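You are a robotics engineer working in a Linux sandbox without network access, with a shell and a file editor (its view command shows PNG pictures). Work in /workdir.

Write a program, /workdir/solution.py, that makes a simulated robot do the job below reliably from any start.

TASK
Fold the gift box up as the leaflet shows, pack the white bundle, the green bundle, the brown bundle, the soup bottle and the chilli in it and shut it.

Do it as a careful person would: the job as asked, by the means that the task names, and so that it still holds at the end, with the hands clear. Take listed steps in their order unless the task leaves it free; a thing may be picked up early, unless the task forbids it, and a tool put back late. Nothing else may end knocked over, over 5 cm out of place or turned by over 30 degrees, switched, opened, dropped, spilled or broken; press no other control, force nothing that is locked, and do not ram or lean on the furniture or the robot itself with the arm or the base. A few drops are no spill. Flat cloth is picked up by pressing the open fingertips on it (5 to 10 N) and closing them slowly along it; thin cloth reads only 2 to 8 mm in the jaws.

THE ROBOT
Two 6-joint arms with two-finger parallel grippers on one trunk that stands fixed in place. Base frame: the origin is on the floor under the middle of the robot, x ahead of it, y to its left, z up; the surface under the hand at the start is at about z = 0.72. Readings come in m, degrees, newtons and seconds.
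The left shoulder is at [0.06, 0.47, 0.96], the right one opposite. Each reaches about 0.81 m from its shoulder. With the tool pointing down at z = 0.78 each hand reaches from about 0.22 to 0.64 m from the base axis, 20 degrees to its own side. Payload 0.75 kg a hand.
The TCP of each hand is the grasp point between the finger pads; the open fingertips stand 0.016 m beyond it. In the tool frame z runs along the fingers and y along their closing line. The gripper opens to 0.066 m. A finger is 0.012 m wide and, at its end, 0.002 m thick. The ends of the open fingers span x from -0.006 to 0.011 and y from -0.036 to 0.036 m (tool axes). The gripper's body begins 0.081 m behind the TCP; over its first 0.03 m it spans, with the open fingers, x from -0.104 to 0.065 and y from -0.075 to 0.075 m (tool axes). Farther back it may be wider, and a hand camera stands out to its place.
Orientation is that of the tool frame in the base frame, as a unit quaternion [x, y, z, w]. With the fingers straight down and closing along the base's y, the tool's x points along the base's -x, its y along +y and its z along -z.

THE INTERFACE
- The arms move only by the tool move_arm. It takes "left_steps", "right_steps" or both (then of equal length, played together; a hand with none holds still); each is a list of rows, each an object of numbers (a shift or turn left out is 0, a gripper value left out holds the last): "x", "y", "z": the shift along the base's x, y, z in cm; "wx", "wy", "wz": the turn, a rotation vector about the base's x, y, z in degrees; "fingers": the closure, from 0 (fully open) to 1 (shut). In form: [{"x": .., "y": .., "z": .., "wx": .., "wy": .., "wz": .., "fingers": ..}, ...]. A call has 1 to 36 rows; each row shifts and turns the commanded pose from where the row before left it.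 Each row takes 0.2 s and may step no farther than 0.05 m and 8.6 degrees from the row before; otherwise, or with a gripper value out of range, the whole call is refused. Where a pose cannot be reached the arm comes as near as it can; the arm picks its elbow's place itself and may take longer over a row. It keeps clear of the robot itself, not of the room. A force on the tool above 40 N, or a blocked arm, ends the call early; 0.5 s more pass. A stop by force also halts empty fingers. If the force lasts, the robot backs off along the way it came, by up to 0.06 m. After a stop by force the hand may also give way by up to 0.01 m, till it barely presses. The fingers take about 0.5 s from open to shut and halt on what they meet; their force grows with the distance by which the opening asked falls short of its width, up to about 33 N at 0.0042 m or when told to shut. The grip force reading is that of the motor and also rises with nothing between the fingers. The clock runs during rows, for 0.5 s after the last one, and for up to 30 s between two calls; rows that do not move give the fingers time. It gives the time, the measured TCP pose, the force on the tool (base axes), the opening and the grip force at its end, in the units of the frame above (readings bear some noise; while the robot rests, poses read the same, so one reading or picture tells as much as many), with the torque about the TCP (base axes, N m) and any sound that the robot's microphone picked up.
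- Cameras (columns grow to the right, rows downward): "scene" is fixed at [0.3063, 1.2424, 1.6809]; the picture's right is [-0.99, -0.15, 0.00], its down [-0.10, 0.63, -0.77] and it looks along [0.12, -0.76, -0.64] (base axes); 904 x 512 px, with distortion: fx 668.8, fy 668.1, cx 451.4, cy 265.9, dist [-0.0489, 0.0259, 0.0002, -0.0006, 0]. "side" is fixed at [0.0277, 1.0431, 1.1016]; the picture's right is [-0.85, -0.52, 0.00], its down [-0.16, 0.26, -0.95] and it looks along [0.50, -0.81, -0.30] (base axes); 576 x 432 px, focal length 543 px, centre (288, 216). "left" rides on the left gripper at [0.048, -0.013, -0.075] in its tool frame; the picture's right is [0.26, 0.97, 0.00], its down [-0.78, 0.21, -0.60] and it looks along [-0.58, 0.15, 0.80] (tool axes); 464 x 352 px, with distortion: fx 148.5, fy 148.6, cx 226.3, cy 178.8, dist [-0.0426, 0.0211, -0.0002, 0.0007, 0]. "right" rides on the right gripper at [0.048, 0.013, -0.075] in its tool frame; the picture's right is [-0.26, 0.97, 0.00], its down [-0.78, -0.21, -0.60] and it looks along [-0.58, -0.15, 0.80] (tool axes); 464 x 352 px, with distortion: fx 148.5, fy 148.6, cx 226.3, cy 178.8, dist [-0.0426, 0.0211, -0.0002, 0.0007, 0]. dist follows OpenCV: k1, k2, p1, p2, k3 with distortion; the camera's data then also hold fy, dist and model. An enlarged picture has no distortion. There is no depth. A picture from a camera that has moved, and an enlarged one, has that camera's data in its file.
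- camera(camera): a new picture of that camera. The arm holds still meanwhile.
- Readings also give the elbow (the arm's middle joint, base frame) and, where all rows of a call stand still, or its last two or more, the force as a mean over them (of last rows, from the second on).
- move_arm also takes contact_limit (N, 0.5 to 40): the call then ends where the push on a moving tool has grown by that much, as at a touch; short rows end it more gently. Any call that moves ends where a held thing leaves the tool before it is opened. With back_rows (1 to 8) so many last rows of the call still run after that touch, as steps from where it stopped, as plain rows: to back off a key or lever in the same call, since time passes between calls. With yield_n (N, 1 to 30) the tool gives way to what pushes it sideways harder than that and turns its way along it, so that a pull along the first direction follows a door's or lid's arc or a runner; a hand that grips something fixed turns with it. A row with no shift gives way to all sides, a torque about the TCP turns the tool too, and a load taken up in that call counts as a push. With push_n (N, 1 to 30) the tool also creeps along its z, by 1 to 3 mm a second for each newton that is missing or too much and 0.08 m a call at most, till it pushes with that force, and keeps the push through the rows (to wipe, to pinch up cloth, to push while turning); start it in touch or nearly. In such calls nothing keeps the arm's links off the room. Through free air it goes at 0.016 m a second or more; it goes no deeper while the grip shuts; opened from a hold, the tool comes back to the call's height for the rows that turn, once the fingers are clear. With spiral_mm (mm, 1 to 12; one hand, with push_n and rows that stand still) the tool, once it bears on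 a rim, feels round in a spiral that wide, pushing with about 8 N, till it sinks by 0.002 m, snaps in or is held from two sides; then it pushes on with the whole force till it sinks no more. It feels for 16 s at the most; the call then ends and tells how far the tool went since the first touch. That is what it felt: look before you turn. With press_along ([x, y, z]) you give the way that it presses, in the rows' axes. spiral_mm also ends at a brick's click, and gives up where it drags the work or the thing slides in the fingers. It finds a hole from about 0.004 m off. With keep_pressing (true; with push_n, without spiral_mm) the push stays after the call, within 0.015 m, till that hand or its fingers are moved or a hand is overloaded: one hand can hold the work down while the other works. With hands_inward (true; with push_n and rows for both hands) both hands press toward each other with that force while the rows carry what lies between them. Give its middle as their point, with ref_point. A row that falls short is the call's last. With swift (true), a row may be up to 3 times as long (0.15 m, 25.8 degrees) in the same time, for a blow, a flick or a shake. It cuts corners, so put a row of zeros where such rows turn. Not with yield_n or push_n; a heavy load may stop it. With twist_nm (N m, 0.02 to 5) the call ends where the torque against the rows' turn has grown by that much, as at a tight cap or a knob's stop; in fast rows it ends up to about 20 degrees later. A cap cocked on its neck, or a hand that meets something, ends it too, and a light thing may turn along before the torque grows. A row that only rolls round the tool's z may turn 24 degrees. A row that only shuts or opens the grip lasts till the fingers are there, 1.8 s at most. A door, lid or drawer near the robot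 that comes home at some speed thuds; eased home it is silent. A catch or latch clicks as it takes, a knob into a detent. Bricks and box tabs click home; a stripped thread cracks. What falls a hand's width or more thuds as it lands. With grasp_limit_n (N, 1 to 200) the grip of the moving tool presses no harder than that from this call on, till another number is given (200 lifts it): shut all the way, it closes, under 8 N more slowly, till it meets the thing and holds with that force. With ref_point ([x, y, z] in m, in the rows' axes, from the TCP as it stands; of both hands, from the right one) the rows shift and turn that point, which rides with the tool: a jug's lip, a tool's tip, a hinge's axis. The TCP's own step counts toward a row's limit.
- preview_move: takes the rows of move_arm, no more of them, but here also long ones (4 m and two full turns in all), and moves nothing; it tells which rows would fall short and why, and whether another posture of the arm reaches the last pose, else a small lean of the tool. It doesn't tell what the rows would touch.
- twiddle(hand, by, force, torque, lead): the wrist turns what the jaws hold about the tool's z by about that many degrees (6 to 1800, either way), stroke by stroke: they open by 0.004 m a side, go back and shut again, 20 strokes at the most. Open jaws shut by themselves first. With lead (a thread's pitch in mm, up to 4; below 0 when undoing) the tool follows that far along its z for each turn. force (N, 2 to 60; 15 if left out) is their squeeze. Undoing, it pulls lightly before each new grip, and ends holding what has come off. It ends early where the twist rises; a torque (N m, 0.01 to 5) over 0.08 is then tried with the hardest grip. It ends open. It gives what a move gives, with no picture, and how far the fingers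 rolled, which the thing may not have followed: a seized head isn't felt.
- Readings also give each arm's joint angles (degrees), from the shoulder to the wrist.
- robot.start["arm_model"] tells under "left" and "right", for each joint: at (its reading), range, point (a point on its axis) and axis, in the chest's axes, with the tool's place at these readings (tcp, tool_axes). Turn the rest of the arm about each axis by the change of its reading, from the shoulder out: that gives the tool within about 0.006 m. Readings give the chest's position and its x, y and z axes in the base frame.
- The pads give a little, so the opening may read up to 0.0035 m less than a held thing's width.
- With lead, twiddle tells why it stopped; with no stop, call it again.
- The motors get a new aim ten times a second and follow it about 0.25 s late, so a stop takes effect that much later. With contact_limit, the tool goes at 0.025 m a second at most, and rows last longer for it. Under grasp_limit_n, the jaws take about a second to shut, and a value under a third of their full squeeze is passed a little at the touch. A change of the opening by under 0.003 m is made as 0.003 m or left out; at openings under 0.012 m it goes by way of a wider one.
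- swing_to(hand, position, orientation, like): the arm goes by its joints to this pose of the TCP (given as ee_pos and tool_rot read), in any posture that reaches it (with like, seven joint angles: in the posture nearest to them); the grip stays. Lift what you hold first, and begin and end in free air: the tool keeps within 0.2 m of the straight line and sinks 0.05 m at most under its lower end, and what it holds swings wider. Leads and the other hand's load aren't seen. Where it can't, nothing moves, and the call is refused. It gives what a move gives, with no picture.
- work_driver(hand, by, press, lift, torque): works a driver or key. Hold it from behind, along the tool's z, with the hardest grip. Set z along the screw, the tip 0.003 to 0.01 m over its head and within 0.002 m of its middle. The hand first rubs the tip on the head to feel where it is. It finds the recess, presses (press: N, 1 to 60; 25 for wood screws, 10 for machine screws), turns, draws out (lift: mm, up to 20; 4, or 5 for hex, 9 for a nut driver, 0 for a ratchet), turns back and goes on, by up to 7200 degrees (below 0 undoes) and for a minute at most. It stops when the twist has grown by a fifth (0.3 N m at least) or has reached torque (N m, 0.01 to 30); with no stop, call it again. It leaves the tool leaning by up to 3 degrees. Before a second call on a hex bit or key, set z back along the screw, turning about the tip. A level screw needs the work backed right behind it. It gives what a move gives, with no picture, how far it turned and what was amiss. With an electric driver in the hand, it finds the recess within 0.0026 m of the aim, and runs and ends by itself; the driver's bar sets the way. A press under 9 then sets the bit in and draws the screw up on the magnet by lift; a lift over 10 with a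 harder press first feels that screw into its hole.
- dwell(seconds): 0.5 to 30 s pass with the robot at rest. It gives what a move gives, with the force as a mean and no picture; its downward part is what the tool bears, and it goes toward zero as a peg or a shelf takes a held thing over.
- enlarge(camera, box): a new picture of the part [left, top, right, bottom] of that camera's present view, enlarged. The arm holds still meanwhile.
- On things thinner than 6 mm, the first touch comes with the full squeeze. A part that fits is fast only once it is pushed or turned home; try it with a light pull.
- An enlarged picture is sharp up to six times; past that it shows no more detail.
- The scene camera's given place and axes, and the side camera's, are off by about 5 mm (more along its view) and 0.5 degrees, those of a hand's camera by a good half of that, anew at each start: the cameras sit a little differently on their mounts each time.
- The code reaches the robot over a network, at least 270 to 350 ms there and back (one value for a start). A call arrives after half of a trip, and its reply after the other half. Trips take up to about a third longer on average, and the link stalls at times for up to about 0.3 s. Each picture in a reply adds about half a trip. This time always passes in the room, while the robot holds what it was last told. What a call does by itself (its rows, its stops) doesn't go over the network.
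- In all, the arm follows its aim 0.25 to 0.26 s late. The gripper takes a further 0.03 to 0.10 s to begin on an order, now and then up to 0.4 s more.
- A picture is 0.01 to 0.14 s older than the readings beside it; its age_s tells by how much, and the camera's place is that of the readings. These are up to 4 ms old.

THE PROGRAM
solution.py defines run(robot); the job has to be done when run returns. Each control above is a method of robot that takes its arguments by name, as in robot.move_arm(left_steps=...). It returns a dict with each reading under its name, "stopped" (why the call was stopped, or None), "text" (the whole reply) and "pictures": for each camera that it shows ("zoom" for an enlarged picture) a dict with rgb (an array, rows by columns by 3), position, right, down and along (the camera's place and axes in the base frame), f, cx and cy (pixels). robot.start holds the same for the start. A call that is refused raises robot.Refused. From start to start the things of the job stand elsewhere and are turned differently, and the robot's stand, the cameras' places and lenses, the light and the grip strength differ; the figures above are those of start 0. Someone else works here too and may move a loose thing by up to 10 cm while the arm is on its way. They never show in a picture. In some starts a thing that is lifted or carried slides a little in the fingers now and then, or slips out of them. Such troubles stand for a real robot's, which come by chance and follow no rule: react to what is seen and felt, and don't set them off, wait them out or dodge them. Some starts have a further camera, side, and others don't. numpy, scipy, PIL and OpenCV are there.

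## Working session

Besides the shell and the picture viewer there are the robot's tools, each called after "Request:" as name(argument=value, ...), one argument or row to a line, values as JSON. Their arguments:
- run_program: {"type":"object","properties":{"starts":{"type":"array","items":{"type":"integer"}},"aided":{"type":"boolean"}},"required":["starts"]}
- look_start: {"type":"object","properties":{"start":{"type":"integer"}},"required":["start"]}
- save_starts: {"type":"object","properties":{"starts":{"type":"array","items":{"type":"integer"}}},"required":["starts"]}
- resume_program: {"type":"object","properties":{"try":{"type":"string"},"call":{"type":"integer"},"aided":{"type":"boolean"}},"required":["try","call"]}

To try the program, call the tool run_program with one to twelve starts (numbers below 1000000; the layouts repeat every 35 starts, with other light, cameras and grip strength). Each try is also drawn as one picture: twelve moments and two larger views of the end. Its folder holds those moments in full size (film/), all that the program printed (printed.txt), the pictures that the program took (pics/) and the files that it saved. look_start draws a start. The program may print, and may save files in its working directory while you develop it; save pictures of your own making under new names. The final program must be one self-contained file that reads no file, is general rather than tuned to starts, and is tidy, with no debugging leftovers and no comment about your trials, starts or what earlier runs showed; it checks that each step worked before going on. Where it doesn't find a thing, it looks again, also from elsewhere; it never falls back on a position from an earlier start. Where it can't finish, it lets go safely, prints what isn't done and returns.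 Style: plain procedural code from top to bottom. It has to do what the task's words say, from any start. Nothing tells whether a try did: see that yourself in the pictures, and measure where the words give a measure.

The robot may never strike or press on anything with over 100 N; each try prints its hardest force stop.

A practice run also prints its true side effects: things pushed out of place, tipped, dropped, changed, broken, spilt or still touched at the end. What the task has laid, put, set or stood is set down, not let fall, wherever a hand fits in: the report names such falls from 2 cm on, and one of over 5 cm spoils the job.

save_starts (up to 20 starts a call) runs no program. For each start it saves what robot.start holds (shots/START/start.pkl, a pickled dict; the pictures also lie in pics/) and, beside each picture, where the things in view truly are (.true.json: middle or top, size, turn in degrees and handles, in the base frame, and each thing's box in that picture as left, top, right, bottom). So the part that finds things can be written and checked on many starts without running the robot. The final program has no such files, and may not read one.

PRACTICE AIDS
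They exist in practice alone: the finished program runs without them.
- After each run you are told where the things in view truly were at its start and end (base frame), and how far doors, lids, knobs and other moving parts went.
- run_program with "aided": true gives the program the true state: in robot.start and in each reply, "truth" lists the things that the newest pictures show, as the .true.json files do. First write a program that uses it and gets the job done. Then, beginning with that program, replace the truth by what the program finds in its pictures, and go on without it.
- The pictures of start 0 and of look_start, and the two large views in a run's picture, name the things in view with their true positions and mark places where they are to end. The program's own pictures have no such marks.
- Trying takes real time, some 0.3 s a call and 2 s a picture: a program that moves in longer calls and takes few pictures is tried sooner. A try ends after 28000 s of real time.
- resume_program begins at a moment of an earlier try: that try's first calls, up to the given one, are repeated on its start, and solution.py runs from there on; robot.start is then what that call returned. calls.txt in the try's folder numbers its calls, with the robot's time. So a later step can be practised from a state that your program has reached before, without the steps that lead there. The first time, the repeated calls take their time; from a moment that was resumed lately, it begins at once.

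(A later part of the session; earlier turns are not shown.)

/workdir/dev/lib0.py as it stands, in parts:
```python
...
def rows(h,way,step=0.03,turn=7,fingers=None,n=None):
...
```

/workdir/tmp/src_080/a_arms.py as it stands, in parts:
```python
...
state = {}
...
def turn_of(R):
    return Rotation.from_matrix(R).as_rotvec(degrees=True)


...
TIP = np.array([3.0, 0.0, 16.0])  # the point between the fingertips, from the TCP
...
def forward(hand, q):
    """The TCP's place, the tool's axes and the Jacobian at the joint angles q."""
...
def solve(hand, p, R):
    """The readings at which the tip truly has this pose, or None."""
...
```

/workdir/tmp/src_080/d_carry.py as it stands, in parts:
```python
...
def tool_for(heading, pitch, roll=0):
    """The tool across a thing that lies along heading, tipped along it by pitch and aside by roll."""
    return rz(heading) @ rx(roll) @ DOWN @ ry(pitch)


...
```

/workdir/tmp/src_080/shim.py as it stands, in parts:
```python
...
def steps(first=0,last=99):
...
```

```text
truly, at the start (base frame, m): gift box middle [0.378, 0.389, 0.721], turned 34.0 degrees; white bundle middle [0.371, 0.118, 0.73], turned -17.0 degrees; gift box inside top [0.377, 0.391, 0.723], turned 34.0 degrees; green bundle middle [0.275, 0.032, 0.73], turned -5.0 degrees; brown bundle middle [0.32, -0.131, 0.73], turned 10.0 degrees; soup bottle middle [0.532, -0.007, 0.732], turned 10.0 degrees; chilli middle [0.518, 0.16, 0.733], turned -131.0 degrees; gift box left front ear middle [0.332, 0.228, 0.721], turned to -0.0 degrees (shut 90.0, open 0.0); gift box left side middle [0.272, 0.317, 0.721], turned to 0.0 degrees (shut 90.0, open 0.0); gift box left back ear middle [0.212, 0.406, 0.721], turned to 0.0 degrees (shut 90.0, open 0.0); gift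 box back wall middle [0.317, 0.479, 0.721], turned to -0.0 degrees (shut 90.0, open 0.0); gift box front wall middle [0.439, 0.3, 0.721], turned to -0.0 degrees (shut 90.0, open 0.0); gift box inner wall middle [0.472, 0.251, 0.721], turned to -0.0 degrees (shut 90.0, open 0.0); gift box wall top middle [0.455, 0.275, 0.721], turned to -0.0 degrees (shut 90.0, open 0.0); gift box left lid wing middle [0.16, 0.501, 0.721], turned to 0.0 degrees (shut 90.0, open 0.0); gift box lid middle [0.259, 0.564, 0.721], turned to -0.0 degrees (shut 90.0, open 0.0)
truly, at the end (base frame, m): gift box middle [0.401, -0.06, 0.721], turned 0.0 degrees; white bundle middle [0.402, -0.105, 0.733], turned 0.0 degrees; gift box inside top [0.401, -0.058, 0.723], turned 0.0 degrees; green bundle middle [0.402, -0.077, 0.733], turned 0.0 degrees; brown bundle middle [0.404, -0.047, 0.733], turned 180.0 degrees; soup bottle middle [0.431, -0.012, 0.735], turned 0.0 degrees; chilli middle [0.348, -0.01, 0.736], turned 140.0 degrees; gift box wall top middle [0.401, -0.138, 0.775], turned to 85.5 degrees (shut 90.0, open 0.0); gift box front wall middle [0.401, -0.141, 0.748], turned to 89.5 degrees (shut 90.0, open 0.0); gift box left front ear middle [0.329, -0.138, 0.748], turned to 89.6 degrees (shut 90.0, open 0.0); gift box inner wall middle [0.401, -0.134, 0.749], turned to 93.7 degrees (shut 90.0, open 0.0); gift box lid flap middle [0.401, -0.13, 0.75], turned to 86.6 degrees (shut 90.0, open 0.0); gift box right front ear middle [0.473, -0.138, 0.748], turned to 89.6 degrees (shut 90.0, open 0.0); gift box lid middle [0.401, -0.053, 0.773], turned to 93.2 degrees (shut 90.0, open 0.0); gift box left lid wing middle [0.305, -0.055, 0.753], turned to 91.5 degrees (shut 90.0, open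 0.0); gift box left side middle [0.299, -0.06, 0.748], turned to 89.7 degrees (shut 90.0, open 0.0)
truly, parts that move: gift box left front ear turns from 90 (shut) to 0 (open) degrees: -0 at the start, -58.4 to 156.8 on the way, 89.6 at the end; gift box left side turns from 90 (shut) to 0 (open) degrees: 0 at the start, 0 to 154.7 on the way, 89.7 at the end; gift box left back ear turns from 90 (shut) to 0 (open) degrees: 0 at the start, -58.4 to 158.8 on the way, 89.5 at the end; gift box back wall turns from 90 (shut) to 0 (open) degrees: -0 at the start, -1.3 to 90.5 on the way, 87.7 at the end; gift box front wall turns from 90 (shut) to 0 (open) degrees: -0 at the start, -0.1 to 90.5 on the way, 89.5 at the end; gift box inner wall turns from 90 (shut) to 0 (open) degrees: -0 at the start, -0 to 109.9 on the way, 93.7 at the end; gift box wall top turns from 90 (shut) to 0 (open) degrees: -0 at the start, -0.3 to 97.6 on the way, 85.5 at the end; gift box left lid wing turns from 90 (shut) to 0 (open) degrees: 0 at the start, 0 to 172 on the way, 91.5 at the end
The box is folded, packed and shut.

start 27: the program ran to its end; ended at 1824 s after 793 calls; force stops 0; side effects: none; picture: runs/082_start27/film.png
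truly, at the start (base frame, m): gift box middle [0.355, 0.122, 0.721], turned 13.0 degrees; white bundle middle [0.495, -0.343, 0.73], turned 87.0 degrees; gift box inside top [0.354, 0.123, 0.723], turned 13.0 degrees; green bundle middle [0.394, -0.214, 0.73], turned -4.0 degrees; brown bundle middle [0.639, -0.149, 0.73], turned -68.0 degrees; soup bottle middle [0.316, -0.303, 0.732], turned -4.0 degrees; chilli middle [0.522, -0.088, 0.733], turned 174.0 degrees; gift box front wall middle [0.379, 0.016, 0.721], turned to -0.0 degrees (shut 90.0, open 0.0); gift box wall top middle [0.386, -0.013, 0.721], turned to -0.0 degrees (shut 90.0, open 0.0); gift box inner wall middle [0.393, -0.041, 0.721], turned to -0.0 degrees (shut 90.0, open 0.0); gift box left front ear middle [0.254, -0.012, 0.721], turned to -0.0 degrees (shut 90.0, open 0.0); gift box left side middle [0.23, 0.093, 0.721], turned to 0.0 degrees (shut 90.0, open 0.0); gift box right front ear middle [0.504, 0.046, 0.721], turned to -0.0 degrees (shut 90.0, open 0.0); gift box right side middle [0.479, 0.151, 0.721], turned to 0.0 degrees (shut 90.0, open 0.0); gift box back wall middle [0.33, 0.227, 0.721], turned to -0.0 degrees (shut 90.0, open 0.0); gift box left back ear middle [0.206, 0.197, 0.721], turned to 0.0 degrees (shut 90.0, open 0.0)
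truly, at the end (base frame, m): gift box middle [0.397, -0.065, 0.721], turned 0.0 degrees; white bundle middle [0.4, -0.107, 0.733], turned -179.0 degrees; gift box inside top [0.397, -0.063, 0.723], turned 0.0 degrees; green bundle middle [0.395, -0.081, 0.733], turned -1.0 degrees; brown bundle middle [0.398, -0.053, 0.733], turned 0.0 degrees; soup bottle middle [0.422, -0.016, 0.735], turned 1.0 degrees; chilli middle [0.345, -0.011, 0.736], turned -125.0 degrees; gift box wall top middle [0.398, -0.143, 0.775], turned to 90.5 degrees (shut 90.0, open 0.0); gift box front wall middle [0.398, -0.146, 0.748], turned to 89.5 degrees (shut 90.0, open 0.0); gift box left front ear middle [0.325, -0.144, 0.748], turned to 89.6 degrees (shut 90.0, open 0.0); gift box inner wall middle [0.398, -0.139, 0.748], turned to 88.7 degrees (shut 90.0, open 0.0); gift box lid flap middle [0.398, -0.136, 0.748], turned to 88.9 degrees (shut 90.0, open 0.0); gift box right front ear middle [0.47, -0.142, 0.748], turned to 89.6 degrees (shut 90.0, open 0.0); gift box lid middle [0.397, -0.06, 0.772], turned to 91.3 degrees (shut 90.0, open 0.0); gift box left lid wing middle [0.301, -0.064, 0.752], turned to 92.4 degrees (shut 90.0, open 0.0); gift box left side middle [0.295, -0.065, 0.748], turned to 89.4 degrees (shut 90.0, open 0.0)
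truly, parts that move: gift box front wall turns from 90 (shut) to 0 (open) degrees: -0 at the start, -0.1 to 90.5 on the way, 89.5 at the end; gift box wall top turns from 90 (shut) to 0 (open) degrees: -0 at the start, -0 to 97.7 on the way, 90.5 at the end; gift box inner wall turns from 90 (shut) to 0 (open) degrees: -0 at the start, -0 to 109.7 on the way, 88.7 at the end; gift box left front ear turns from 90 (shut) to 0 (open) degrees: -0 at the start, -69.3 to 157.1 on the way, 89.6 at the end; gift box left side turns from 90 (shut) to 0 (open) degrees: 0 at the start, 0 to 158 on the way, 89.4 at the end; gift box right front ear turns from 90 (shut) to 0 (open) degrees: -0 at the start, -76.3 to 155.4 on the way, 89.6 at the end; gift box right side turns from 90 (shut) to 0 (open) degrees: 0 at the start, 0 to 160.3 on the way, 89.4 at the end; gift box back wall turns from 90 (shut) to 0 (open) degrees: -0 at the start, -0.7 to 90.5 on the way, 90.3 at the end
The box is folded, packed and shut.

start 28: the program ran to its end; ended at 1894 s after 815 calls; force stops 0; side effects: none; picture: runs/082_start28/film.png
truly, at the start (base frame, m): gift box middle [0.407, 0.265, 0.721], turned 8.0 degrees; white bundle middle [0.462, -0.062, 0.73], turned 5.0 degrees; gift box inside top [0.407, 0.267, 0.723], turned 8.0 degrees; green bundle middle [0.365, -0.124, 0.73], turned -3.0 degrees; brown bundle middle [0.368, -0.178, 0.73], turned 0.0 degrees; soup bottle middle [0.472, -0.278, 0.732], turned 117.0 degrees; chilli middle [0.554, -0.131, 0.733], turned -104.0 degrees; gift box front wall middle [0.422, 0.158, 0.721], turned to -0.0 degrees (shut 90.0, open 0.0); gift box wall top middle [0.426, 0.128, 0.721], turned to -0.0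 degrees (shut 90.0, open 0.0); gift box left front ear middle [0.295, 0.141, 0.721], turned to -0.0 degrees (shut 90.0, open 0.0); gift box inner wall middle [0.43, 0.099, 0.721], turned to -0.0 degrees (shut 90.0, open 0.0); gift box left side middle [0.28, 0.247, 0.721], turned to 0.0 degrees (shut 90.0, open 0.0); gift box right front ear middle [0.549, 0.177, 0.721], turned to -0.0 degrees (shut 90.0, open 0.0); gift box back wall middle [0.392, 0.372, 0.721], turned to -0.0 degrees (shut 90.0, open 0.0); gift box right side middle [0.534, 0.283, 0.721], turned to 0.0 degrees (shut 90.0, open 0.0); gift box left back ear middle [0.265, 0.354, 0.721], turned to 0.0 degrees (shut 90.0, open 0.0)
truly, at the end (base frame, m): gift box middle [0.398, -0.063, 0.721], turned -1.0 degrees; white bundle middle [0.397, -0.109, 0.733], turned 179.0 degrees; gift box inside top [0.398, -0.061, 0.723], turned -1.0 degrees; green bundle middle [0.398, -0.078, 0.733], turned 0.0 degrees; brown bundle middle [0.397, -0.049, 0.733], turned -1.0 degrees; soup bottle middle [0.43, -0.014, 0.735], turned 180.0 degrees; chilli middle [0.345, -0.012, 0.736], turned -103.0 degrees; gift box wall top middle [0.397, -0.141, 0.775], turned to 81.2 degrees (shut 90.0, open 0.0); gift box front wall middle [0.397, -0.144, 0.748], turned to 89.5 degrees (shut 90.0, open 0.0); gift box left front ear middle [0.325, -0.14, 0.748], turned to 89.6 degrees (shut 90.0, open 0.0); gift box lid flap middle [0.397, -0.133, 0.756], turned to 88.5 degrees (shut 90.0, open 0.0); gift box inner wall middle [0.397, -0.137, 0.749], turned to 98.0 degrees (shut 90.0, open 0.0); gift box right front ear middle [0.469, -0.142, 0.748], turned to 89.6 degrees (shut 90.0, open 0.0); gift box lid middle [0.398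, -0.055, 0.776], turned to 91.0 degrees (shut 90.0, open 0.0); gift box left lid wing middle [0.302, -0.058, 0.756], turned to 92.7 degrees (shut 90.0, open 0.0); gift box left side middle [0.296, -0.062, 0.748], turned to 89.5 degrees (shut 90.0, open 0.0)
truly, parts that move: gift box front wall turns from 90 (shut) to 0 (open) degrees: -0 at the start, -0.1 to 90.5 on the way, 89.5 at the end; gift box wall top turns from 90 (shut) to 0 (open) degrees: -0 at the start, -0.2 to 97.6 on the way, 81.2 at the end; gift box left front ear turns from 90 (shut) to 0 (open) degrees: -0 at the start, -67.9 to 153.9 on the way, 89.6 at the end; gift box inner wall turns from 90 (shut) to 0 (open) degrees: -0 at the start, -0 to 109.3 on the way, 98 at the end; gift box left side turns from 90 (shut) to 0 (open) degrees: 0 at the start, 0 to 157.6 on the way, 89.5 at the end; gift box right front ear turns from 90 (shut) to 0 (open) degrees: -0 at the start, -76.7 to 155.4 on the way, 89.6 at the end; gift box back wall turns from 90 (shut) to 0 (open) degrees: -0 at the start, -0.5 to 90.5 on the way, 87.5 at the end; gift box right side turns from 90 (shut) to 0 (open) degrees: 0 at the start, 0 to 160.4 on the way, 89.4 at the end
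The box is folded, packed and shut.

start 29: the program ran to its end; ended at 1974 s after 876 calls; force stops 0; side effects: none; picture: runs/082_start29/film.png
truly, at the start (base frame, m): gift box middle [0.355, 0.148, 0.721], turned -4.0 degrees; white bundle middle [0.316, -0.141, 0.73], turned 9.0 degrees; gift box inside top [0.355, 0.15, 0.723], turned -4.0 degrees; green bundle middle [0.349, -0.242, 0.73], turned 11.0 degrees; brown bundle middle [0.575, -0.209, 0.73], turned 90.0 degrees; soup bottle middle [0.493, -0.242, 0.732], turned 51.0 degrees; chilli middle [0.635, -0.222, 0.733], turned 76.0 degrees; gift box front wall middle [0.347, 0.04, 0.721], turned to -0.0 degrees (shut 90.0, open 0.0); gift box wall top middle [0.345, 0.01, 0.721], turned to -0.0 degrees (shut 90.0, open 0.0); gift box inner wall middle [0.343, -0.019, 0.721], turned to -0.0 degrees (shut 90.0, open 0.0); gift box left front ear middle [0.219, 0.051, 0.721], turned to -0.0 degrees (shut 90.0, open 0.0); gift box right front ear middle [0.475, 0.031, 0.721], turned to -0.0 degrees (shut 90.0, open 0.0); gift box left side middle [0.227, 0.158, 0.721], turned to 0.0 degrees (shut 90.0, open 0.0); gift box right side middle [0.483, 0.138, 0.721], turned to 0.0 degrees (shut 90.0, open 0.0); gift box back wall middle [0.364, 0.256, 0.721], turned to -0.0 degrees (shut 90.0, open 0.0); gift box left back ear middle [0.236, 0.265, 0.721], turned to 0.0 degrees (shut 90.0, open 0.0)
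truly, at the end (base frame, m): gift box middle [0.406, -0.062, 0.721], turned -2.0 degrees; white bundle middle [0.403, -0.107, 0.733], turned 178.0 degrees; gift box inside top [0.406, -0.06, 0.723], turned -2.0 degrees; green bundle middle [0.404, -0.08, 0.733], turned 178.0 degrees; brown bundle middle [0.408, -0.051, 0.733], turned 177.0 degrees; soup bottle middle [0.437, -0.015, 0.735], turned 178.0 degrees; chilli middle [0.355, -0.01, 0.736], turned -137.0 degrees; gift box wall top middle [0.403, -0.14, 0.775], turned to 82.3 degrees (shut 90.0, open 0.0); gift box front wall middle [0.403, -0.144, 0.748], turned to 89.5 degrees (shut 90.0, open 0.0); gift box left front ear middle [0.331, -0.138, 0.748], turned to 89.6 degrees (shut 90.0, open 0.0); gift box inner wall middle [0.403, -0.136, 0.749], turned to 96.9 degrees (shut 90.0, open 0.0); gift box lid flap middle [0.404, -0.133, 0.746], turned to 88.1 degrees (shut 90.0, open 0.0); gift box right front ear middle [0.476, -0.143, 0.748], turned to 89.6 degrees (shut 90.0, open 0.0); gift box lid middle [0.406, -0.057, 0.771], turned to 92.1 degrees (shut 90.0, open 0.0); gift box left lid wing middle [0.31, -0.056, 0.751], turned to 92.6 degrees (shut 90.0, open 0.0); gift box left side middle [0.304, -0.058, 0.748], turned to 89.5 degrees (shut 90.0, open 0.0)
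truly, parts that move: gift box front wall turns from 90 (shut) to 0 (open) degrees: -0 at the start, -0.1 to 90.5 on the way, 89.5 at the end; gift box wall top turns from 90 (shut) to 0 (open) degrees: -0 at the start, -0.2 to 97.8 on the way, 82.3 at the end; gift box inner wall turns from 90 (shut) to 0 (open) degrees: -0 at the start, -0 to 109.9 on the way, 96.9 at the end; gift box left front ear turns from 90 (shut) to 0 (open) degrees: -0 at the start, -69.1 to 156.7 on the way, 89.6 at the end; gift box right front ear turns from 90 (shut) to 0 (open) degrees: -0 at the start, -76.9 to 153.9 on the way, 89.6 at the end; gift box left side turns from 90 (shut) to 0 (open) degrees: 0 at the start, 0 to 158 on the way, 89.5 at the end; gift box right side turns from 90 (shut) to 0 (open) degrees: 0 at the start, 0 to 160.4 on the way, 89.4 at the end; gift box back wall turns from 90 (shut) to 0 (open) degrees: -0 at the start, -1.3 to 90.5 on the way, 90.3 at the end
The box is folded, packed and shut.

start 30: the program ran to its end; ended at 329 s after 126 calls; force stops 0; side effects: none; picture: runs/082_start30/film.png
truly, at the start (base frame, m): gift box middle [0.344, 0.232, 0.721], turned -7.0 degrees; white bundle middle [0.494, -0.122, 0.73], turned -1.0 degrees; gift box inside top [0.344, 0.234, 0.723], turned -7.0 degrees; green bundle middle [0.324, -0.028, 0.73], turned -11.0 degrees; brown bundle middle [0.228, -0.24, 0.73], turned -76.0 degrees; soup bottle middle [0.453, -0.254, 0.732], turned 150.0 degrees; chilli middle [0.573, -0.056, 0.733], turned 136.0 degrees; gift box front wall middle [0.33, 0.125, 0.721], turned to -0.0 degrees (shut 90.0, open 0.0); gift box right side middle [0.471, 0.216, 0.721], turned to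 0.0 degrees (shut 90.0, open 0.0); gift box wall top middle [0.326, 0.095, 0.721], turned to -0.0 degrees (shut 90.0, open 0.0); gift box right front ear middle [0.457, 0.11, 0.721], turned to -0.0 degrees (shut 90.0, open 0.0); gift box inner wall middle [0.322, 0.066, 0.721], turned to -0.0 degrees (shut 90.0, open 0.0); gift box back wall middle [0.357, 0.34, 0.721], turned to -0.0 degrees (shut 90.0, open 0.0); gift box left side middle [0.216, 0.249, 0.721], turned to 0.0 degrees (shut 90.0, open 0.0); gift box right back ear middle [0.484, 0.323, 0.721], turned to 0.0 degrees (shut 90.0, open 0.0); gift box left front ear middle [0.203, 0.142, 0.721], turned to -0.0 degrees (shut 90.0, open 0.0)
truly, at the end (base frame, m): gift box middle [0.344, 0.232, 0.721], turned -7.0 degrees; white bundle middle [0.494, -0.122, 0.73], turned -1.0 degrees; gift box inside top [0.344, 0.234, 0.723], turned -7.0 degrees; green bundle middle [0.324, -0.028, 0.73], turned -11.0 degrees; brown bundle middle [0.228, -0.24, 0.73], turned -76.0 degrees; soup bottle middle [0.453, -0.254, 0.732], turned 150.0 degrees; chilli middle [0.573, -0.056, 0.733], turned 136.0 degrees; gift box back wall middle [0.357, 0.34, 0.721], turned to -0.0 degrees (shut 90.0, open 0.0); gift box lid middle [0.37, 0.442, 0.721], turned to 0.0 degrees (shut 90.0, open 0.0); gift box right back ear middle [0.484, 0.323, 0.721], turned to 0.0 degrees (shut 90.0, open 0.0); gift box left back ear middle [0.23, 0.355, 0.721], turned to 0.0 degrees (shut 90.0, open 0.0); gift box right lid wing middle [0.487, 0.431, 0.721], turned to 0.0 degrees (shut 90.0, open 0.0); gift box left lid wing middle [0.254, 0.46, 0.721], turned to 0.0 degrees (shut 90.0, open 0.0); gift box right side middle [0.471, 0.216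, 0.721], turned to 0.0 degrees (shut 90.0, open 0.0); gift box lid flap middle [0.383, 0.54, 0.721], turned to 0.0 degrees (shut 90.0, open 0.0); gift box left side middle [0.216, 0.249, 0.721], turned to 0.0 degrees (shut 90.0, open 0.0)
truly, parts that move: gift box front wall turns from 90 (shut) to 0 (open) degrees: -0 at the start, -0 to -0 on the way, -0 at the end; gift box right side turns from 90 (shut) to 0 (open) degrees: 0 at the start, 0 to 0 on the way, 0 at the end; gift box wall top turns from 90 (shut) to 0 (open) degrees: -0 at the start, -0 to -0 on the way, -0 at the end; gift box right front ear turns from 90 (shut) to 0 (open) degrees: -0 at the start, -0 to -0 on the way, -0 at the end; gift box inner wall turns from 90 (shut) to 0 (open) degrees: -0 at the start, -0 to -0 on the way, -0 at the end; gift box back wall turns from 90 (shut) to 0 (open) degrees: -0 at the start, -0 to -0 on the way, -0 at the end; gift box left side turns from 90 (shut) to 0 (open) degrees: 0 at the start, 0 to 0 on the way, 0 at the end; gift box right back ear turns from 90 (shut) to 0 (open) degrees: 0 at the start, 0 to 0 on the way, 0 at the end
Trouble: the right arm was stopped on its way.
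Trouble: the right arm was stopped on its way.
Trouble: the right arm was stopped on its way.
Not done: clear table, measure arms, pry sides, raise sides and back ears, clear table, turn front ears in, fold front wall, raise wings and flap, raise lid, pack things, shut lid

start 31: the program ran to its end; ended at 2182 s after 929 calls; force stops 0; side effects: none; picture: runs/082_start31/film.png
truly, at the start (base frame, m): gift box middle [0.377, 0.34, 0.721], turned 23.0 degrees; white bundle middle [0.361, 0.042, 0.73], turned 7.0 degrees; gift box inside top [0.376, 0.342, 0.723], turned 23.0 degrees; green bundle middle [0.436, -0.029, 0.73], turned 4.0 degrees; brown bundle middle [0.383, -0.158, 0.73], turned 89.0 degrees; soup bottle middle [0.548, 0.072, 0.732], turned -156.0 degrees; chilli middle [0.507, -0.111, 0.733], turned -9.0 degrees; gift box front wall middle [0.419, 0.241, 0.721], turned to -0.0 degrees (shut 90.0, open 0.0); gift box right side middle [0.495, 0.39, 0.721], turned to 0.0 degrees (shut 90.0, open 0.0); gift box wall top middle [0.431, 0.213, 0.721], turned to -0.0 degrees (shut 90.0, open 0.0); gift box back wall middle [0.335, 0.44, 0.721], turned to -0.0 degrees (shut 90.0, open 0.0); gift box right front ear middle [0.537, 0.291, 0.721], turned to -0.0 degrees (shut 90.0, open 0.0); gift box inner wall middle [0.443, 0.186, 0.721], turned to -0.0 degrees (shut 90.0, open 0.0); gift box left side middle [0.259, 0.29, 0.721], turned to 0.0 degrees (shut 90.0, open 0.0); gift box right back ear middle [0.453, 0.489, 0.721], turned to 0.0 degrees (shut 90.0, open 0.0); gift box left front ear middle [0.301, 0.191, 0.721], turned to -0.0 degrees (shut 90.0, open 0.0)
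truly, at the end (base frame, m): gift box middle [0.407, -0.063, 0.721], turned 2.0 degrees; white bundle middle [0.408, -0.109, 0.733], turned -178.0 degrees; gift box inside top [0.407, -0.061, 0.723], turned 2.0 degrees; green bundle middle [0.407, -0.08, 0.733], turned -177.0 degrees; brown bundle middle [0.404, -0.051, 0.733], turned -178.0 degrees; soup bottle middle [0.437, -0.012, 0.735], turned -178.0 degrees; chilli middle [0.352, -0.014, 0.736], turned -97.0 degrees; gift box wall top middle [0.41, -0.141, 0.775], turned to 87.4 degrees (shut 90.0, open 0.0); gift box left front ear middle [0.338, -0.143, 0.748], turned to 89.6 degrees (shut 90.0, open 0.0); gift box front wall middle [0.41, -0.144, 0.748], turned to 89.5 degrees (shut 90.0, open 0.0); gift box inner wall middle [0.41, -0.137, 0.749], turned to 91.9 degrees (shut 90.0, open 0.0); gift box lid flap middle [0.41, -0.133, 0.753], turned to 87.5 degrees (shut 90.0, open 0.0); gift box right front ear middle [0.482, -0.139, 0.748], turned to 89.6 degrees (shut 90.0, open 0.0); gift box lid middle [0.407, -0.055, 0.775], turned to 92.2 degrees (shut 90.0, open 0.0); gift box left lid wing middle [0.311, -0.062, 0.754], turned to 92.4 degrees (shut 90.0, open 0.0); gift box left side middle [0.306, -0.066, 0.748], turned to 89.5 degrees (shut 90.0, open 0.0)
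truly, parts that move: gift box front wall turns from 90 (shut) to 0 (open) degrees: -0 at the start, -0.1 to 90.5 on the way, 89.5 at the end; gift box right side turns from 90 (shut) to 0 (open) degrees: 0 at the start, 0 to 160.5 on the way, 89.4 at the end; gift box wall top turns from 90 (shut) to 0 (open) degrees: -0 at the start, -0.1 to 97.2 on the way, 87.4 at the end; gift box back wall turns from 90 (shut) to 0 (open) degrees: -0 at the start, -1 to 90.5 on the way, 87.6 at the end; gift box right front ear turns from 90 (shut) to 0 (open) degrees: -0 at the start, -77.2 to 155.5 on the way, 89.6 at the end; gift box inner wall turns from 90 (shut) to 0 (open) degrees: -0 at the start, -0 to 110.2 on the way, 91.9 at the end; gift box left side turns from 90 (shut) to 0 (open) degrees: 0 at the start, 0 to 157.8 on the way, 89.5 at the end; gift box right back ear turns from 90 (shut) to 0 (open) degrees: 0 at the start, -77.1 to 156.3 on the way, 89.5 at the end
The box is folded, packed and shut.
```

```bash
cd /workdir && sed -n 38,75p runs/082_start30/calls.txt | cut -c1-330; ls runs/082_start30/pics | tail -20
```

```text
38 76.1 s camera
39 83.7 s move_arm
40 103.5 s move_arm
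41 104.8 s dwell
42 105.2 s camera
43 114.5 s move_arm
44 115.8 s dwell
45 116.2 s camera
46 125.5 s move_arm
47 126.8 s dwell
48 127.1 s camera
49 135.7 s move_arm
50 137.4 s move_arm
51 138.7 s dwell
52 139.0 s camera
53 145.9 s move_arm
54 147.2 s dwell
55 147.5 s camera
56 156.5 s move_arm
57 157.8 s dwell
58 158.2 s camera
59 160.5 s move_arm
60 162.1 s move_arm
61 163.4 s move_arm
62 164.4 s move_arm
63 165.8 s move_arm
64 167.0 s move_arm
65 168.3 s move_arm
66 169.5 s move_arm
67 171.5 s move_arm
68 174.8 s move_arm
69 180.2 s move_arm
70 181.5 s dwell
71 181.8 s camera
72 190.4 s move_arm
73 191.7 s dwell
74 192.0 s camera
75 201.2 s move_arm
100_right.json
100_right.png
105_right.json
105_right.png
108_right.json
108_right.png
112_right.json
112_right.png
127_right.json
127_right.png
130_right.json
130_right.png
134_right.json
134_right.png
138_right.json
138_right.png
142_right.json
142_right.png
145_right.json
145_right.png
```

View /workdir/runs/082_start30/film.png

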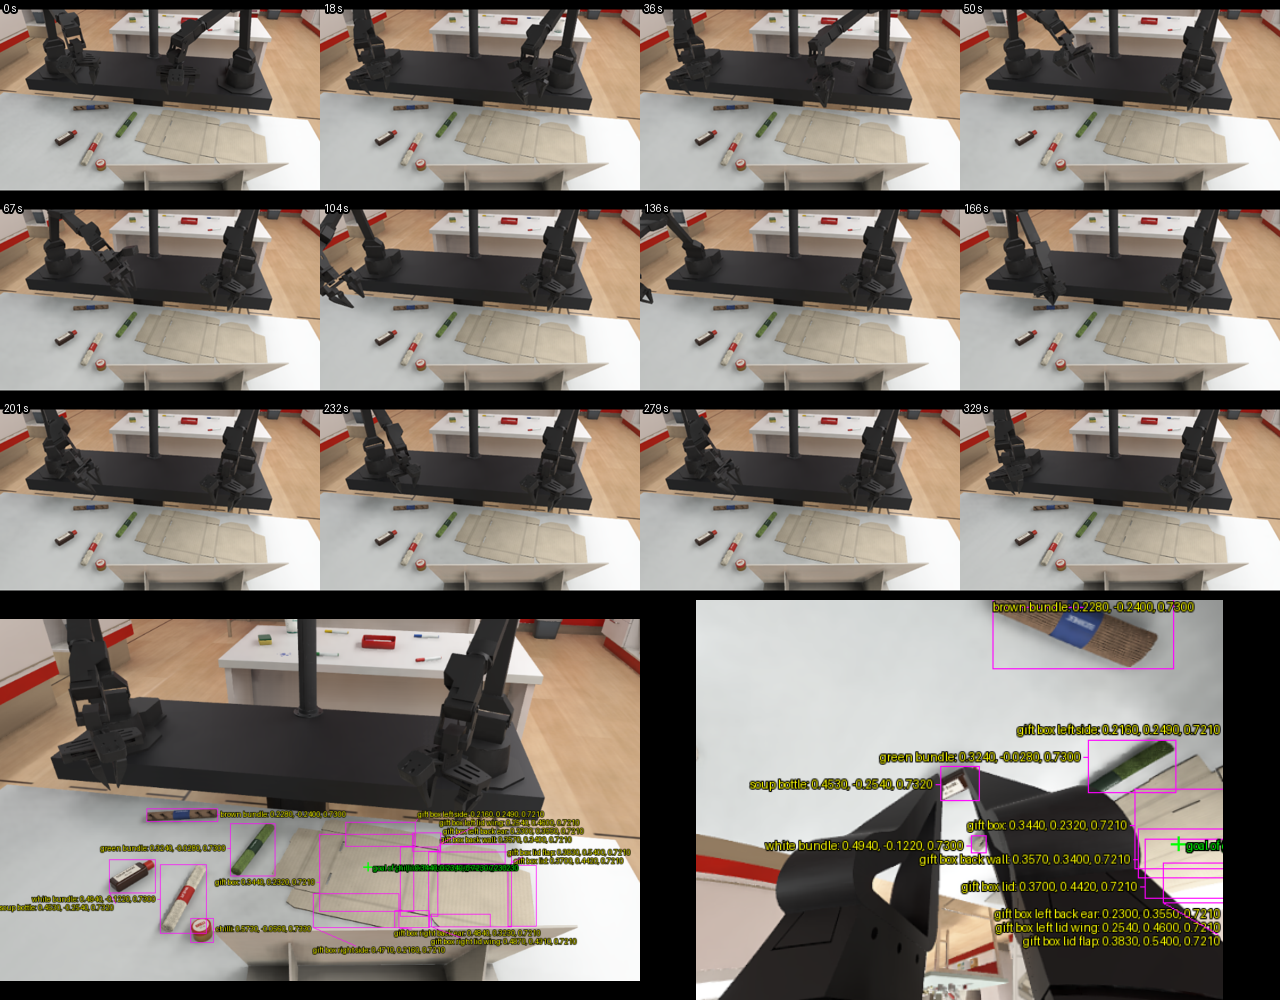

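```bash
cd /workdir/src && cat shim.py | head -120; cat x_full.py x_in.py; cat dry.py; ls
```

```text
# ===== development shim (not part of the final program)
import pickle, traceback, sys, time
np.set_printoptions(suppress=True, linewidth=200, precision=1)
D = dict(n=0, truth={}, now={}, last=[], views=[], snaps={}, off=np.zeros(3), cheat=(), dry=False, t0=time.time())
TRUE = {'front':'front wall','top':'wall top','inner':'inner wall','back':'back wall','flap':'lid flap','far wing':'right lid wing','near wing':'left lid wing'}
SHORT = {n:''.join(w[0] for w in n.split()).upper() if ' ' in n else n[:2].title() for n in PANELS}
def say(*a):
    with open('out.txt','a') as f: print(*a,file=f)
def true_box(T):
    if 'gift box' not in T: return {}
    c=np.array(T['gift box']['centre'])*1000; b=dict(x=c[0],y=c[1],yaw=T['gift box']['yaw'])
    for n in list(PANELS)[1:]:
        t=T.get('gift box '+TRUE.get(n,n.replace('far','right').replace('near','left')))
        if t: b[n]=t['now']
    if 'gift box lid' in T and 'back' not in b:
        p=(np.array(T['gift box lid']['pivot'])*1000-c)@rz(b['yaw']); a=np.degrees(np.arctan2(p[2],p[1]-81.5)); b['back']=a if a>2 else 0
    return b
def true_thing(n): t=D['truth'][n]; return np.array([t['centre'][0]*1000,t['centre'][1]*1000,t['yaw']*(n!='chilli')])
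def snap(): D['snaps'][D['n']]=pickle.dumps(({k:v for k,v in state.items() if k!='robot'},{k:D[k] for k in('n','truth','off')}))
class Spy:
    def __init__(z,r): z.r=r; z.Refused=r.Refused; z.start=z.note(r.start,0)
    def note(z,r,k=1):
        D['n']+=k; r=dict(r)
        if 'truth' in r: D['now']={t['name']:t for t in r.pop('truth')}; D['truth'].update(D['now'])
        if 'left_ee_pos' in r and k:
            x=[l[:170] for l in r['text'].split('\n') if not l.startswith(('t:','left_','right_','chest','left joints','right joints','truth')) and 'stops so far' not in l]
            if x and not r.get('pictures'): say(D['n'],'!',x)
        return r
    def __getattr__(z,n): return lambda **k:z.note(getattr(z.r,n)(**k))
def where():
    f=sys._getframe(2); c=[]
    while f and f.f_code.co_name!='run':
        if f.f_code.co_name not in('work','move','play','press','wrapped','hover','see_box','take_view'): c.append('%s:%d'%(f.f_code.co_name[:9],f.f_lineno-f.f_code.co_firstlineno))
        f=f.f_back
    return c[0] if c else ''
def changes():
    b=true_box(D['now']); a=['%s%d'%(SHORT[k],round(v)) for k,v in b.items() if k in SHORT and abs(v)>.7]
    if b: a.insert(0,'[%d,%d,%d,t%d]'%(b['x'],b['y'],b['yaw'],D['now']['gift box']['tilt']))
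    new=[x for x in a if x not in D['last']]; key=lambda x:re.match(r'\D+',x.replace('-','')).group(); D['last']=[x for x in D['last'] if key(x) not in map(key,new)]+new
    return ' '.join(new)
def show(h):
    q=joints(h); p,R,J=forward(h,q); Jt=(J[:3]+np.cross(J[3:].T,R@TIP).T).T/STIFFNESS[:,None]
    F=(state[h]['load'][:3]-np.linalg.lstsq(Jt,np.radians(q-state[h]['goal']),rcond=None)[0])@box_frame()[0]; p=finger(h); g=in_box_frame(tip_pose(h,state[h]['goal'])[0])
    say(D['n'],where(),('%s(%.0f %.0f %.1f) e(%.0f %.0f %.0f) f(%.0f %.0f %.0f) w%.1f'%(h[0].upper(),*p,*(p-g),*F,opening(h))).replace('-0 ','0 ').replace('-0)','0)'),changes())
def traced(f):
    def wrapped(h,*a,**k):
        try: return f(h,*a,**k)
        finally: show(h)
    return wrapped
work,grip=traced(work),traced(grip)
play0=play
def play(*a): play0(*a); snap()
take_view0=take_view
def take_view(h):
    v=take_view0(h); D['views'].append(dict(v,rgb=cv2.imencode('.jpg',v['rgb'],[cv2.IMWRITE_JPEG_QUALITY,98,cv2.IMWRITE_JPEG_SAMPLING_FACTOR,0x111111])[1],n=D['n'],tag=where(),prior=dict(state['box']),things=dict(state['things']),truth=dict(D['truth']),now=list(D['now']),width=opening(h),off=D['off'])); snap(); return v
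fit_outline0=fit_outline
def fit_outline(*a): r=fit_outline0(*a); D['q']=r[2:]; return r
see_box0=see_box
def see_box(h,*a):
    if D['dry']: return take_view(h)
    prior=dict(state['box'])
    view=see_box0(h,*a)
    b,t=state['box'],true_box(D['now'])
    snap()
    if not t: return say(D['n'],where(),'see',h[0],'%d/%.2f'%D['q'],' '.join('%s%.0f'%(SHORT.get(k,k),v) for k,v in b.items() if k not in SHORT or abs(v-prior[k])>2)) or view
    e=np.array([b[k]-t[k] for k in('x','y','yaw')])-D['off']; bad=[k for k in b if k in SHORT and k in t and k not in state['fixed'] and abs(b[k]-t[k])>3]
    say(D['n'],where(),'see',h[0],'%d/%.2f'%D['q'],e,' '.join('%s%.0f/%.0f'%(SHORT[k],b[k],t[k]) for k in bad))
    return view
match_thing0=match_thing
def match_thing(view,n,lifted=0):
    if D['dry']: return state['things'].get(n,true_thing(n)),np.ones(1)-lifted
    r,m=match_thing0(view,n,lifted); w=where()
    if n in D['now'] and (m.min()>0 or 'look' in w):
        e=r-true_thing(n)-D['off']; e[2]=(e[2]+90)%180-90; say(D['n'],w,'spot',n,e,'%.2f@%d'%(m.min(),m.argmin()))
    elif 'look' in w: say(D['n'],w,'spot',n,r,'%.2f@%d'%(m.min(),m.argmin()))
    return r,m
solve_errors0=solve_errors
def solve_errors(rounds):
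    r=solve_errors0(rounds); t=true_box(D['truth']); b=state['box']
    if t: D['off']=np.array([b['x']-t['x'],b['y']-t['y'],0])
    say(D['n'],'cal %.1f'%r,[sum(s['hand']==h for s in rounds[-1]) for h in HANDS],np.array(list(b.values())),D['off'],*[state[h]['errors'][10:13] for h in HANDS]); return r
plan_carry0=plan_carry
def plan_carry(h,n,p):
    r=plan_carry0(h,n,p)
    if r: say(D['n'],'plan',h,n,state['things'][n].round(),np.round(r[0]),np.round(r[1]))
    return r
def resume(run,n):
    a,b=pickle.loads(pickle.load(open(f'/workdir/runs/{run}/snaps.pkl','rb'))[n]); state.update(fixed={},loose=()); state.update(a); D.update(b)
def resume_any(*options):
    for run,n in options:
        if abs(pickle.loads(pickle.load(open(f'/workdir/runs/{run}/snaps.pkl','rb'))[n])[0]['reply']['t']-state['robot'].start['t'])<3: return resume(run,n)
    raise KeyError(state['robot'].start['t'])
def steps(first=0,last=99):
    for s in STEPS[first:last]:
        def logged():
            say('==',s.__name__,D['n'],'t%.0f'%state['reply']['t']); snap()
            try: s()
            except Exception as e:
                say('TROUBLE',D['n'],repr(e)[:200],' '.join('%s:%d'%(f.name,f.lineno) for f in traceback.extract_tb(e.__traceback__)[1:] if f.name not in('wrapped','require')),changes()); raise
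        assert any(attempt(logged) for _ in range(D.get('tries',3)))


def run(robot):
    robot=Spy(robot)
    if 'left_ee_pos' in robot.start: begin(robot)
    state['robot']=robot
    try: main()
    except Exception as e:
        say('FAIL',D['n'],repr(e)[:300],' '.join('%s:%d'%(f.name,f.lineno) for f in traceback.extract_tb(e.__traceback__)[2:]),changes())
    else: say('DONE',D['n'],'t%.0f'%state['reply']['t'],{SHORT.get(k,k):round(v) for k,v in true_box(D['now']).items()})
    finally:
        if not D['dry']: pickle.dump(D['views'],open('views.pkl','wb')); pickle.dump(D['snaps'],open('snaps.pkl','wb'))
def main():
    steps()
    wait(30)

wait0=wait
def wait(s):
    wait0(s)
    if s>1: say('wait',s,'%.1f'%opening('right'),state['reply']['right_finger_force'],changes())
grip0,finger0=grip,finger
def main():
    global grip,work
    resume_any(('075_start17',530))
    state['standoff']=0
    grip=lambda h,w,f=18:grip0(h,w,f)
    w0=work
    def skip(*a,**k):
        global work
        work=w0
    work=skip
    roll_inner_wall()
    grip=grip0
    lock_front_wall()
import sys,pickle,json,os,numpy as np
os.chdir('/workdir/tmp')
for s in map(int,sys.argv[1:]):
    open('out.txt','w').close(); G={}; exec(compile(open('/workdir/solution.py').read(),'solution.py','exec'),G); S=G['state']
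    class Dry:
        Refused=KeyError
        def __init__(z):
            z.start=pickle.load(open(f'/workdir/shots/{s}/start.pkl','rb')); z.pics=z.start.pop('pictures'); z.r=dict(z.start,text='t:',stopped=None)
            z.start['truth']=[t for c in z.pics for t in json.load(open(f'/workdir/shots/{s}/pics/000_{c}.true.json'))['things']]
        def move_arm(z,**k):
            for h in('left','right'):
                q=S[h]['goal']; z.r[h+'_ee_pos']=G['forward'](h,q)[0]/1000+[0,0,.72]; z.r[h+'_joint angles']=np.insert(q,2,0)
                for row in k.get(h+'_steps',[]):
                    if 'fingers' in row:
                        w=66*(1-row['fingers']); f=sys._getframe()
                        while f and w==0:
                            n=f.f_code.co_name; w={'twist_ear':2,'raise_lid':2,'roll_inner_wall':10}.get(n,0) or (n=='pry' and f.f_locals['depth']+2) or (n=='take' and f.f_locals['wide']); f=f.f_back
                        z.r[h+'_gripper_width']=w/1000
                    assert np.linalg.norm([row.get(a,0) for a in 'xyz'])<5 and np.linalg.norm([row.get('w'+a,0) for a in 'xyz'])<8.6,row
            z.r['t']+=1+.2*max(len(k.get(h+'_steps',[])) for h in('left','right')); S['clicks']+=1
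            return dict(z.r)
        def dwell(z,seconds): z.r['t']+=seconds; return dict(z.r)
        def camera(z,camera): return dict(pictures={camera:z.pics[camera]})
    def cal(stands):
        if not S['rounds']: S['rounds']=[0]; S['box']={k:v for k,v in G['true_box'](G['D']['truth']).items() if k in('x','y','yaw')}
        for h in stands:
            for st in stands[h]:
                if G['solve'](h,np.array(st[:3]),G['pointing'](*st[3:])) is None: print('bad stand',h,st)
            G['rest'](h)
    G['calibrate']=cal; G['lid_is_down0']=G['lid_is_down']; G['lid_is_down']=lambda:G['lid_is_down0']() or 1; G['D']['dry']=True; G['snap']=lambda:0; G['run'](Dry()); L=open('out.txt').read().split('\n')
    if os.environ.get('P'): print('\n'.join(l for l in L if os.environ['P'] in l))
    print(s,L[-2][:250])
a_arms.py
b_box.py
c_find.py
d_carry.py
dry.py
e_fold.py
ed.py
marg.py
mk
off.py
shim.py
t1.py
t2.py
t3.py
t4.py
t5.py
t6.py
t7.py
t8.py
t9.py
var.py
x_full.py
x_in.py
x_rec.py
```

```bash
cd /workdir && grep -h -o "[^']*robot's body[^\"]*" runs/*/out.txt | cut -c1-420 | head -5; grep -l preview_move src/*.py dev/* runs/*/solution.py | head
```

```text
   ! ["left hand out of reach, approached as far as the arm can: row 4 (row 4: the arm would meet the robot's body; short by 0.011 m and 1.0 degrees)
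   ! ["left hand out of reach, approached as far as the arm can: row 3 (row 3: the arm would meet the robot's body; short by 0.012 m and 0.0 degrees)
341 ! ["left hand out of reach, approached as far as the arm can: row 2 (row 2: the arm would meet the robot's body; short by 0.012 m and 0.0 degrees)
673 ! ["left hand out of reach, approached as far as the arm can: row 1 (row 1: the arm would meet the robot's body; short by 0.005 m and 0.0 degrees)
695 ! ["left hand out of reach, approached as far as the arm can: row 1 (row 1: the arm would meet the robot's body; short by 0.004 m and 0.0 degrees)
runs/003_start9/solution.py
```

```bash
cd /workdir/src && cat > x_prev.py <<'EOF'
def preview(h,poses):
    p,R,_=forward(h,state[h]['command']); rows=[]
    for tip,R2 in poses:
        p2=tip-R2@TIP; rows.append(dict(zip(("x","y","z","wx","wy","wz"),map(float,np.r_[(p2-p)/10,turn_of(R2@R.T)])))); p,R=p2,R2
    return state['robot'].preview_move(**{h+'_steps':rows})['text']
def main():
    D['tries']=1
    try: steps(0,2)
    except AssertionError: pass
    rng=np.random.default_rng(0); out=[]; state['right']['errors']=np.zeros(16)
    while len(out)<260:
        y=rng.uniform(-520,-30); R=tool_for(rng.uniform(0,360),rng.uniform(-43,20),rng.uniform(-30,30)); z=rng.choice([9,9,40,85])
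        qs=[solve('right',np.array([x,y,z]),R) for x in (340,260,200)]
        if any(q is None or abs(q[5])>165 for q in qs): continue
        try: t=preview('right',[(np.array([340,y,z+40.]),R),(np.array([340,y,z*1.]),R)]+[(np.array([x,y,z*1.]),R) for x in range(300,139,-5)])
        except state['robot'].Refused as e: t='REF '+str(e)
        out.append((y,z,R,t))
        if len(out)<4: say(y,z,t[:900])
    pickle.dump(out,open('prev.pkl','wb'))
EOF
./mk x_prev.py
```

```text
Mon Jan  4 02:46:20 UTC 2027
```

Request:
run_program(
  starts=[30],
  aided=true,
)

```text
start 30: the program ran to its end; ended at 257 s after 328 calls; force stops 0; side effects: none; picture: runs/083_start30/film.png
truly, at the start (base frame, m): gift box middle [0.344, 0.232, 0.721], turned -7.0 degrees; white bundle middle [0.494, -0.122, 0.73], turned -1.0 degrees; gift box inside top [0.344, 0.234, 0.723], turned -7.0 degrees; green bundle middle [0.324, -0.028, 0.73], turned -11.0 degrees; brown bundle middle [0.228, -0.24, 0.73], turned -76.0 degrees; soup bottle middle [0.453, -0.254, 0.732], turned 150.0 degrees; chilli middle [0.573, -0.056, 0.733], turned 136.0 degrees; gift box front wall middle [0.33, 0.125, 0.721], turned to -0.0 degrees (shut 90.0, open 0.0); gift box right side middle [0.471, 0.216, 0.721], turned to 0.0 degrees (shut 90.0, open 0.0); gift box wall top middle [0.326, 0.095, 0.721], turned to -0.0 degrees (shut 90.0, open 0.0); gift box right front ear middle [0.457, 0.11, 0.721], turned to -0.0 degrees (shut 90.0, open 0.0); gift box inner wall middle [0.322, 0.066, 0.721], turned to -0.0 degrees (shut 90.0, open 0.0); gift box back wall middle [0.357, 0.34, 0.721], turned to -0.0 degrees (shut 90.0, open 0.0); gift box left side middle [0.216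, 0.249, 0.721], turned to 0.0 degrees (shut 90.0, open 0.0); gift box right back ear middle [0.484, 0.323, 0.721], turned to 0.0 degrees (shut 90.0, open 0.0); gift box left front ear middle [0.203, 0.142, 0.721], turned to -0.0 degrees (shut 90.0, open 0.0)
truly, at the end (base frame, m): gift box middle [0.344, 0.232, 0.721], turned -7.0 degrees; white bundle middle [0.494, -0.122, 0.73], turned -1.0 degrees; gift box inside top [0.344, 0.234, 0.723], turned -7.0 degrees; green bundle middle [0.324, -0.028, 0.73], turned -11.0 degrees; brown bundle middle [0.228, -0.24, 0.73], turned -76.0 degrees; soup bottle middle [0.453, -0.254, 0.732], turned 150.0 degrees; chilli middle [0.573, -0.056, 0.733], turned 136.0 degrees; gift box back wall middle [0.357, 0.34, 0.721], turned to -0.0 degrees (shut 90.0, open 0.0); gift box lid middle [0.37, 0.442, 0.721], turned to 0.0 degrees (shut 90.0, open 0.0); gift box right back ear middle [0.484, 0.323, 0.721], turned to 0.0 degrees (shut 90.0, open 0.0); gift box left back ear middle [0.23, 0.355, 0.721], turned to 0.0 degrees (shut 90.0, open 0.0); gift box right lid wing middle [0.487, 0.431, 0.721], turned to 0.0 degrees (shut 90.0, open 0.0); gift box left lid wing middle [0.254, 0.46, 0.721], turned to 0.0 degrees (shut 90.0, open 0.0); gift box lid flap middle [0.383, 0.54, 0.721], turned to 0.0 degrees (shut 90.0, open 0.0); gift box right side middle [0.471, 0.216, 0.721], turned to 0.0 degrees (shut 90.0, open 0.0); gift box left side middle [0.216, 0.249, 0.721], turned to 0.0 degrees (shut 90.0, open 0.0)
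truly, parts that move: gift box front wall turns from 90 (shut) to 0 (open) degrees: -0 at the start, -0 to -0 on the way, -0 at the end; gift box right side turns from 90 (shut) to 0 (open) degrees: 0 at the start, 0 to 0 on the way, 0 at the end; gift box wall top turns from 90 (shut) to 0 (open) degrees: -0 at the start, -0 to -0 on the way, -0 at the end; gift box right front ear turns from 90 (shut) to 0 (open) degrees: -0 at the start, -0 to -0 on the way, -0 at the end; gift box inner wall turns from 90 (shut) to 0 (open) degrees: -0 at the start, -0 to -0 on the way, -0 at the end; gift box back wall turns from 90 (shut) to 0 (open) degrees: -0 at the start, -0 to -0 on the way, -0 at the end; gift box left side turns from 90 (shut) to 0 (open) degrees: 0 at the start, 0 to 0 on the way, 0 at the end; gift box right back ear turns from 90 (shut) to 0 (open) degrees: 0 at the start, 0 to 0 on the way, 0 at the end
Trouble: the right arm was stopped on its way.
```

```bash
cd /workdir && cut -c1-1000 runs/083_start30/out.txt
```

```text
== look_around 0 t0
39 cal 1.9 [6, 6] [340.8 230.1  -7.2] [-3.2 -1.9  0. ] [ 4.8  1.9 -1.1] [ 0.4 -1.9  1. ]
39 cal 1.8 [6, 6] [340.4 230.2  -7.2] [-3.6 -1.8  0. ] [ 4.9  1.9 -1.1] [ 0.4 -1.9  1. ]
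== clear_table 39 t84
42 survey:9 spot white bundle [-2.9  2.3  1. ] 0.24@0
42 survey:9 spot green bundle [-8.4  2.3  0. ] 0.22@0
42 survey:9 spot soup bottle [-4.1  3.1  0. ] 0.07@4
45 survey:9 spot brown bundle [-1.9 -0.7  0. ] 0.30@8
45 survey:9 spot chilli [-0.6  1.3  0. ] 0.20@3
52 survey:9 spot soup bottle [-10.4   6.6  -4.5] 0.07@7
55 survey:9 spot soup bottle [ 2.9  2.1 -1. ] 0.14@4
58 look_at_t:7 spot brown bundle [-2.4 -1.7  0. ] 0.07@8
59 ! ["right hand out of reach, approached as far as the arm can: row 4 (row 4: the arm would meet the robot's body; short by 0.019 m and 0.0 degrees)"]
60 ! ["right hand out of reach, approached as far as the arm can: row 8 (row 8: the arm would meet the robot's body; short by 0.003 m and 0.0 degrees)"]
60 drag_near:11 R(-47 -464 32.4) e(0 0 0) f(0 0 0) w0.0 [344,232,-7,t0]
TROUBLE 60 Trouble('the right arm was stopped on its way') clear_table:1080 bring:1040 drag_nearer:969 work:301 move:296 play:1655 play:265 
61 let_go:5 L(-2 129 171.5) e(-1 0 0) f(0 0 1) w65.9 
62 let_go:6 L(-2 129 171.5) e(-1 0 0) f(0 0 1) w65.9 
65 let_go:5 R(-47 -464 32.4) e(0 0 1) f(0 1 -3) w0.0 
66 let_go:6 R(-47 -464 32.1) e(0 0 1) f(0 1 -2) w15.0 
-207.88877321248737 9 right hand would fall short: row 1, 2, 3, 4, 5, 6, 7, 8, 9, 10, 11, 12, 13, 14, 15, 16, 17, 18, 19, 20, 21, 22, 23, 24, 25, 26, 27, 28, 29, 30, 31, 32, 33, 34, 35 (row 1: joint 6 at its end (1 is at the shoulder); short by 0.036 m and 17.0 degrees; no clear posture reaches the last pose from here)
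-72.74976713391635 85 right hand would fall short: row 23, 24, 25, 26, 27, 28, 29, 30, 31, 32, 33, 34, 35 (row 23: the arm would meet the robot's body; short by 0.006 m and 0.0 degrees; no clear posture reaches the last pose from here)
-162.46883124932742 9 right hand would fall short: row 17, 18, 19, 20, 21, 22, 23, 24, 25, 26, 27, 28, 29, 30, 31, 32, 33, 34, 35 (row 17: the arm would meet the robot's body; short by 0.007 m and 0.0 degrees; no clear posture reaches the last pose from here)
DONE 328 t174 {'x': 344, 'y': 232, 'yaw': -7, 'Ba': 0, 'Li': 0, 'Fl': 0, 'FS': 0, 'FBE': 0, 'FW': 0, 'NS': 0, 'NBE': 0, 'NW': 0}
```

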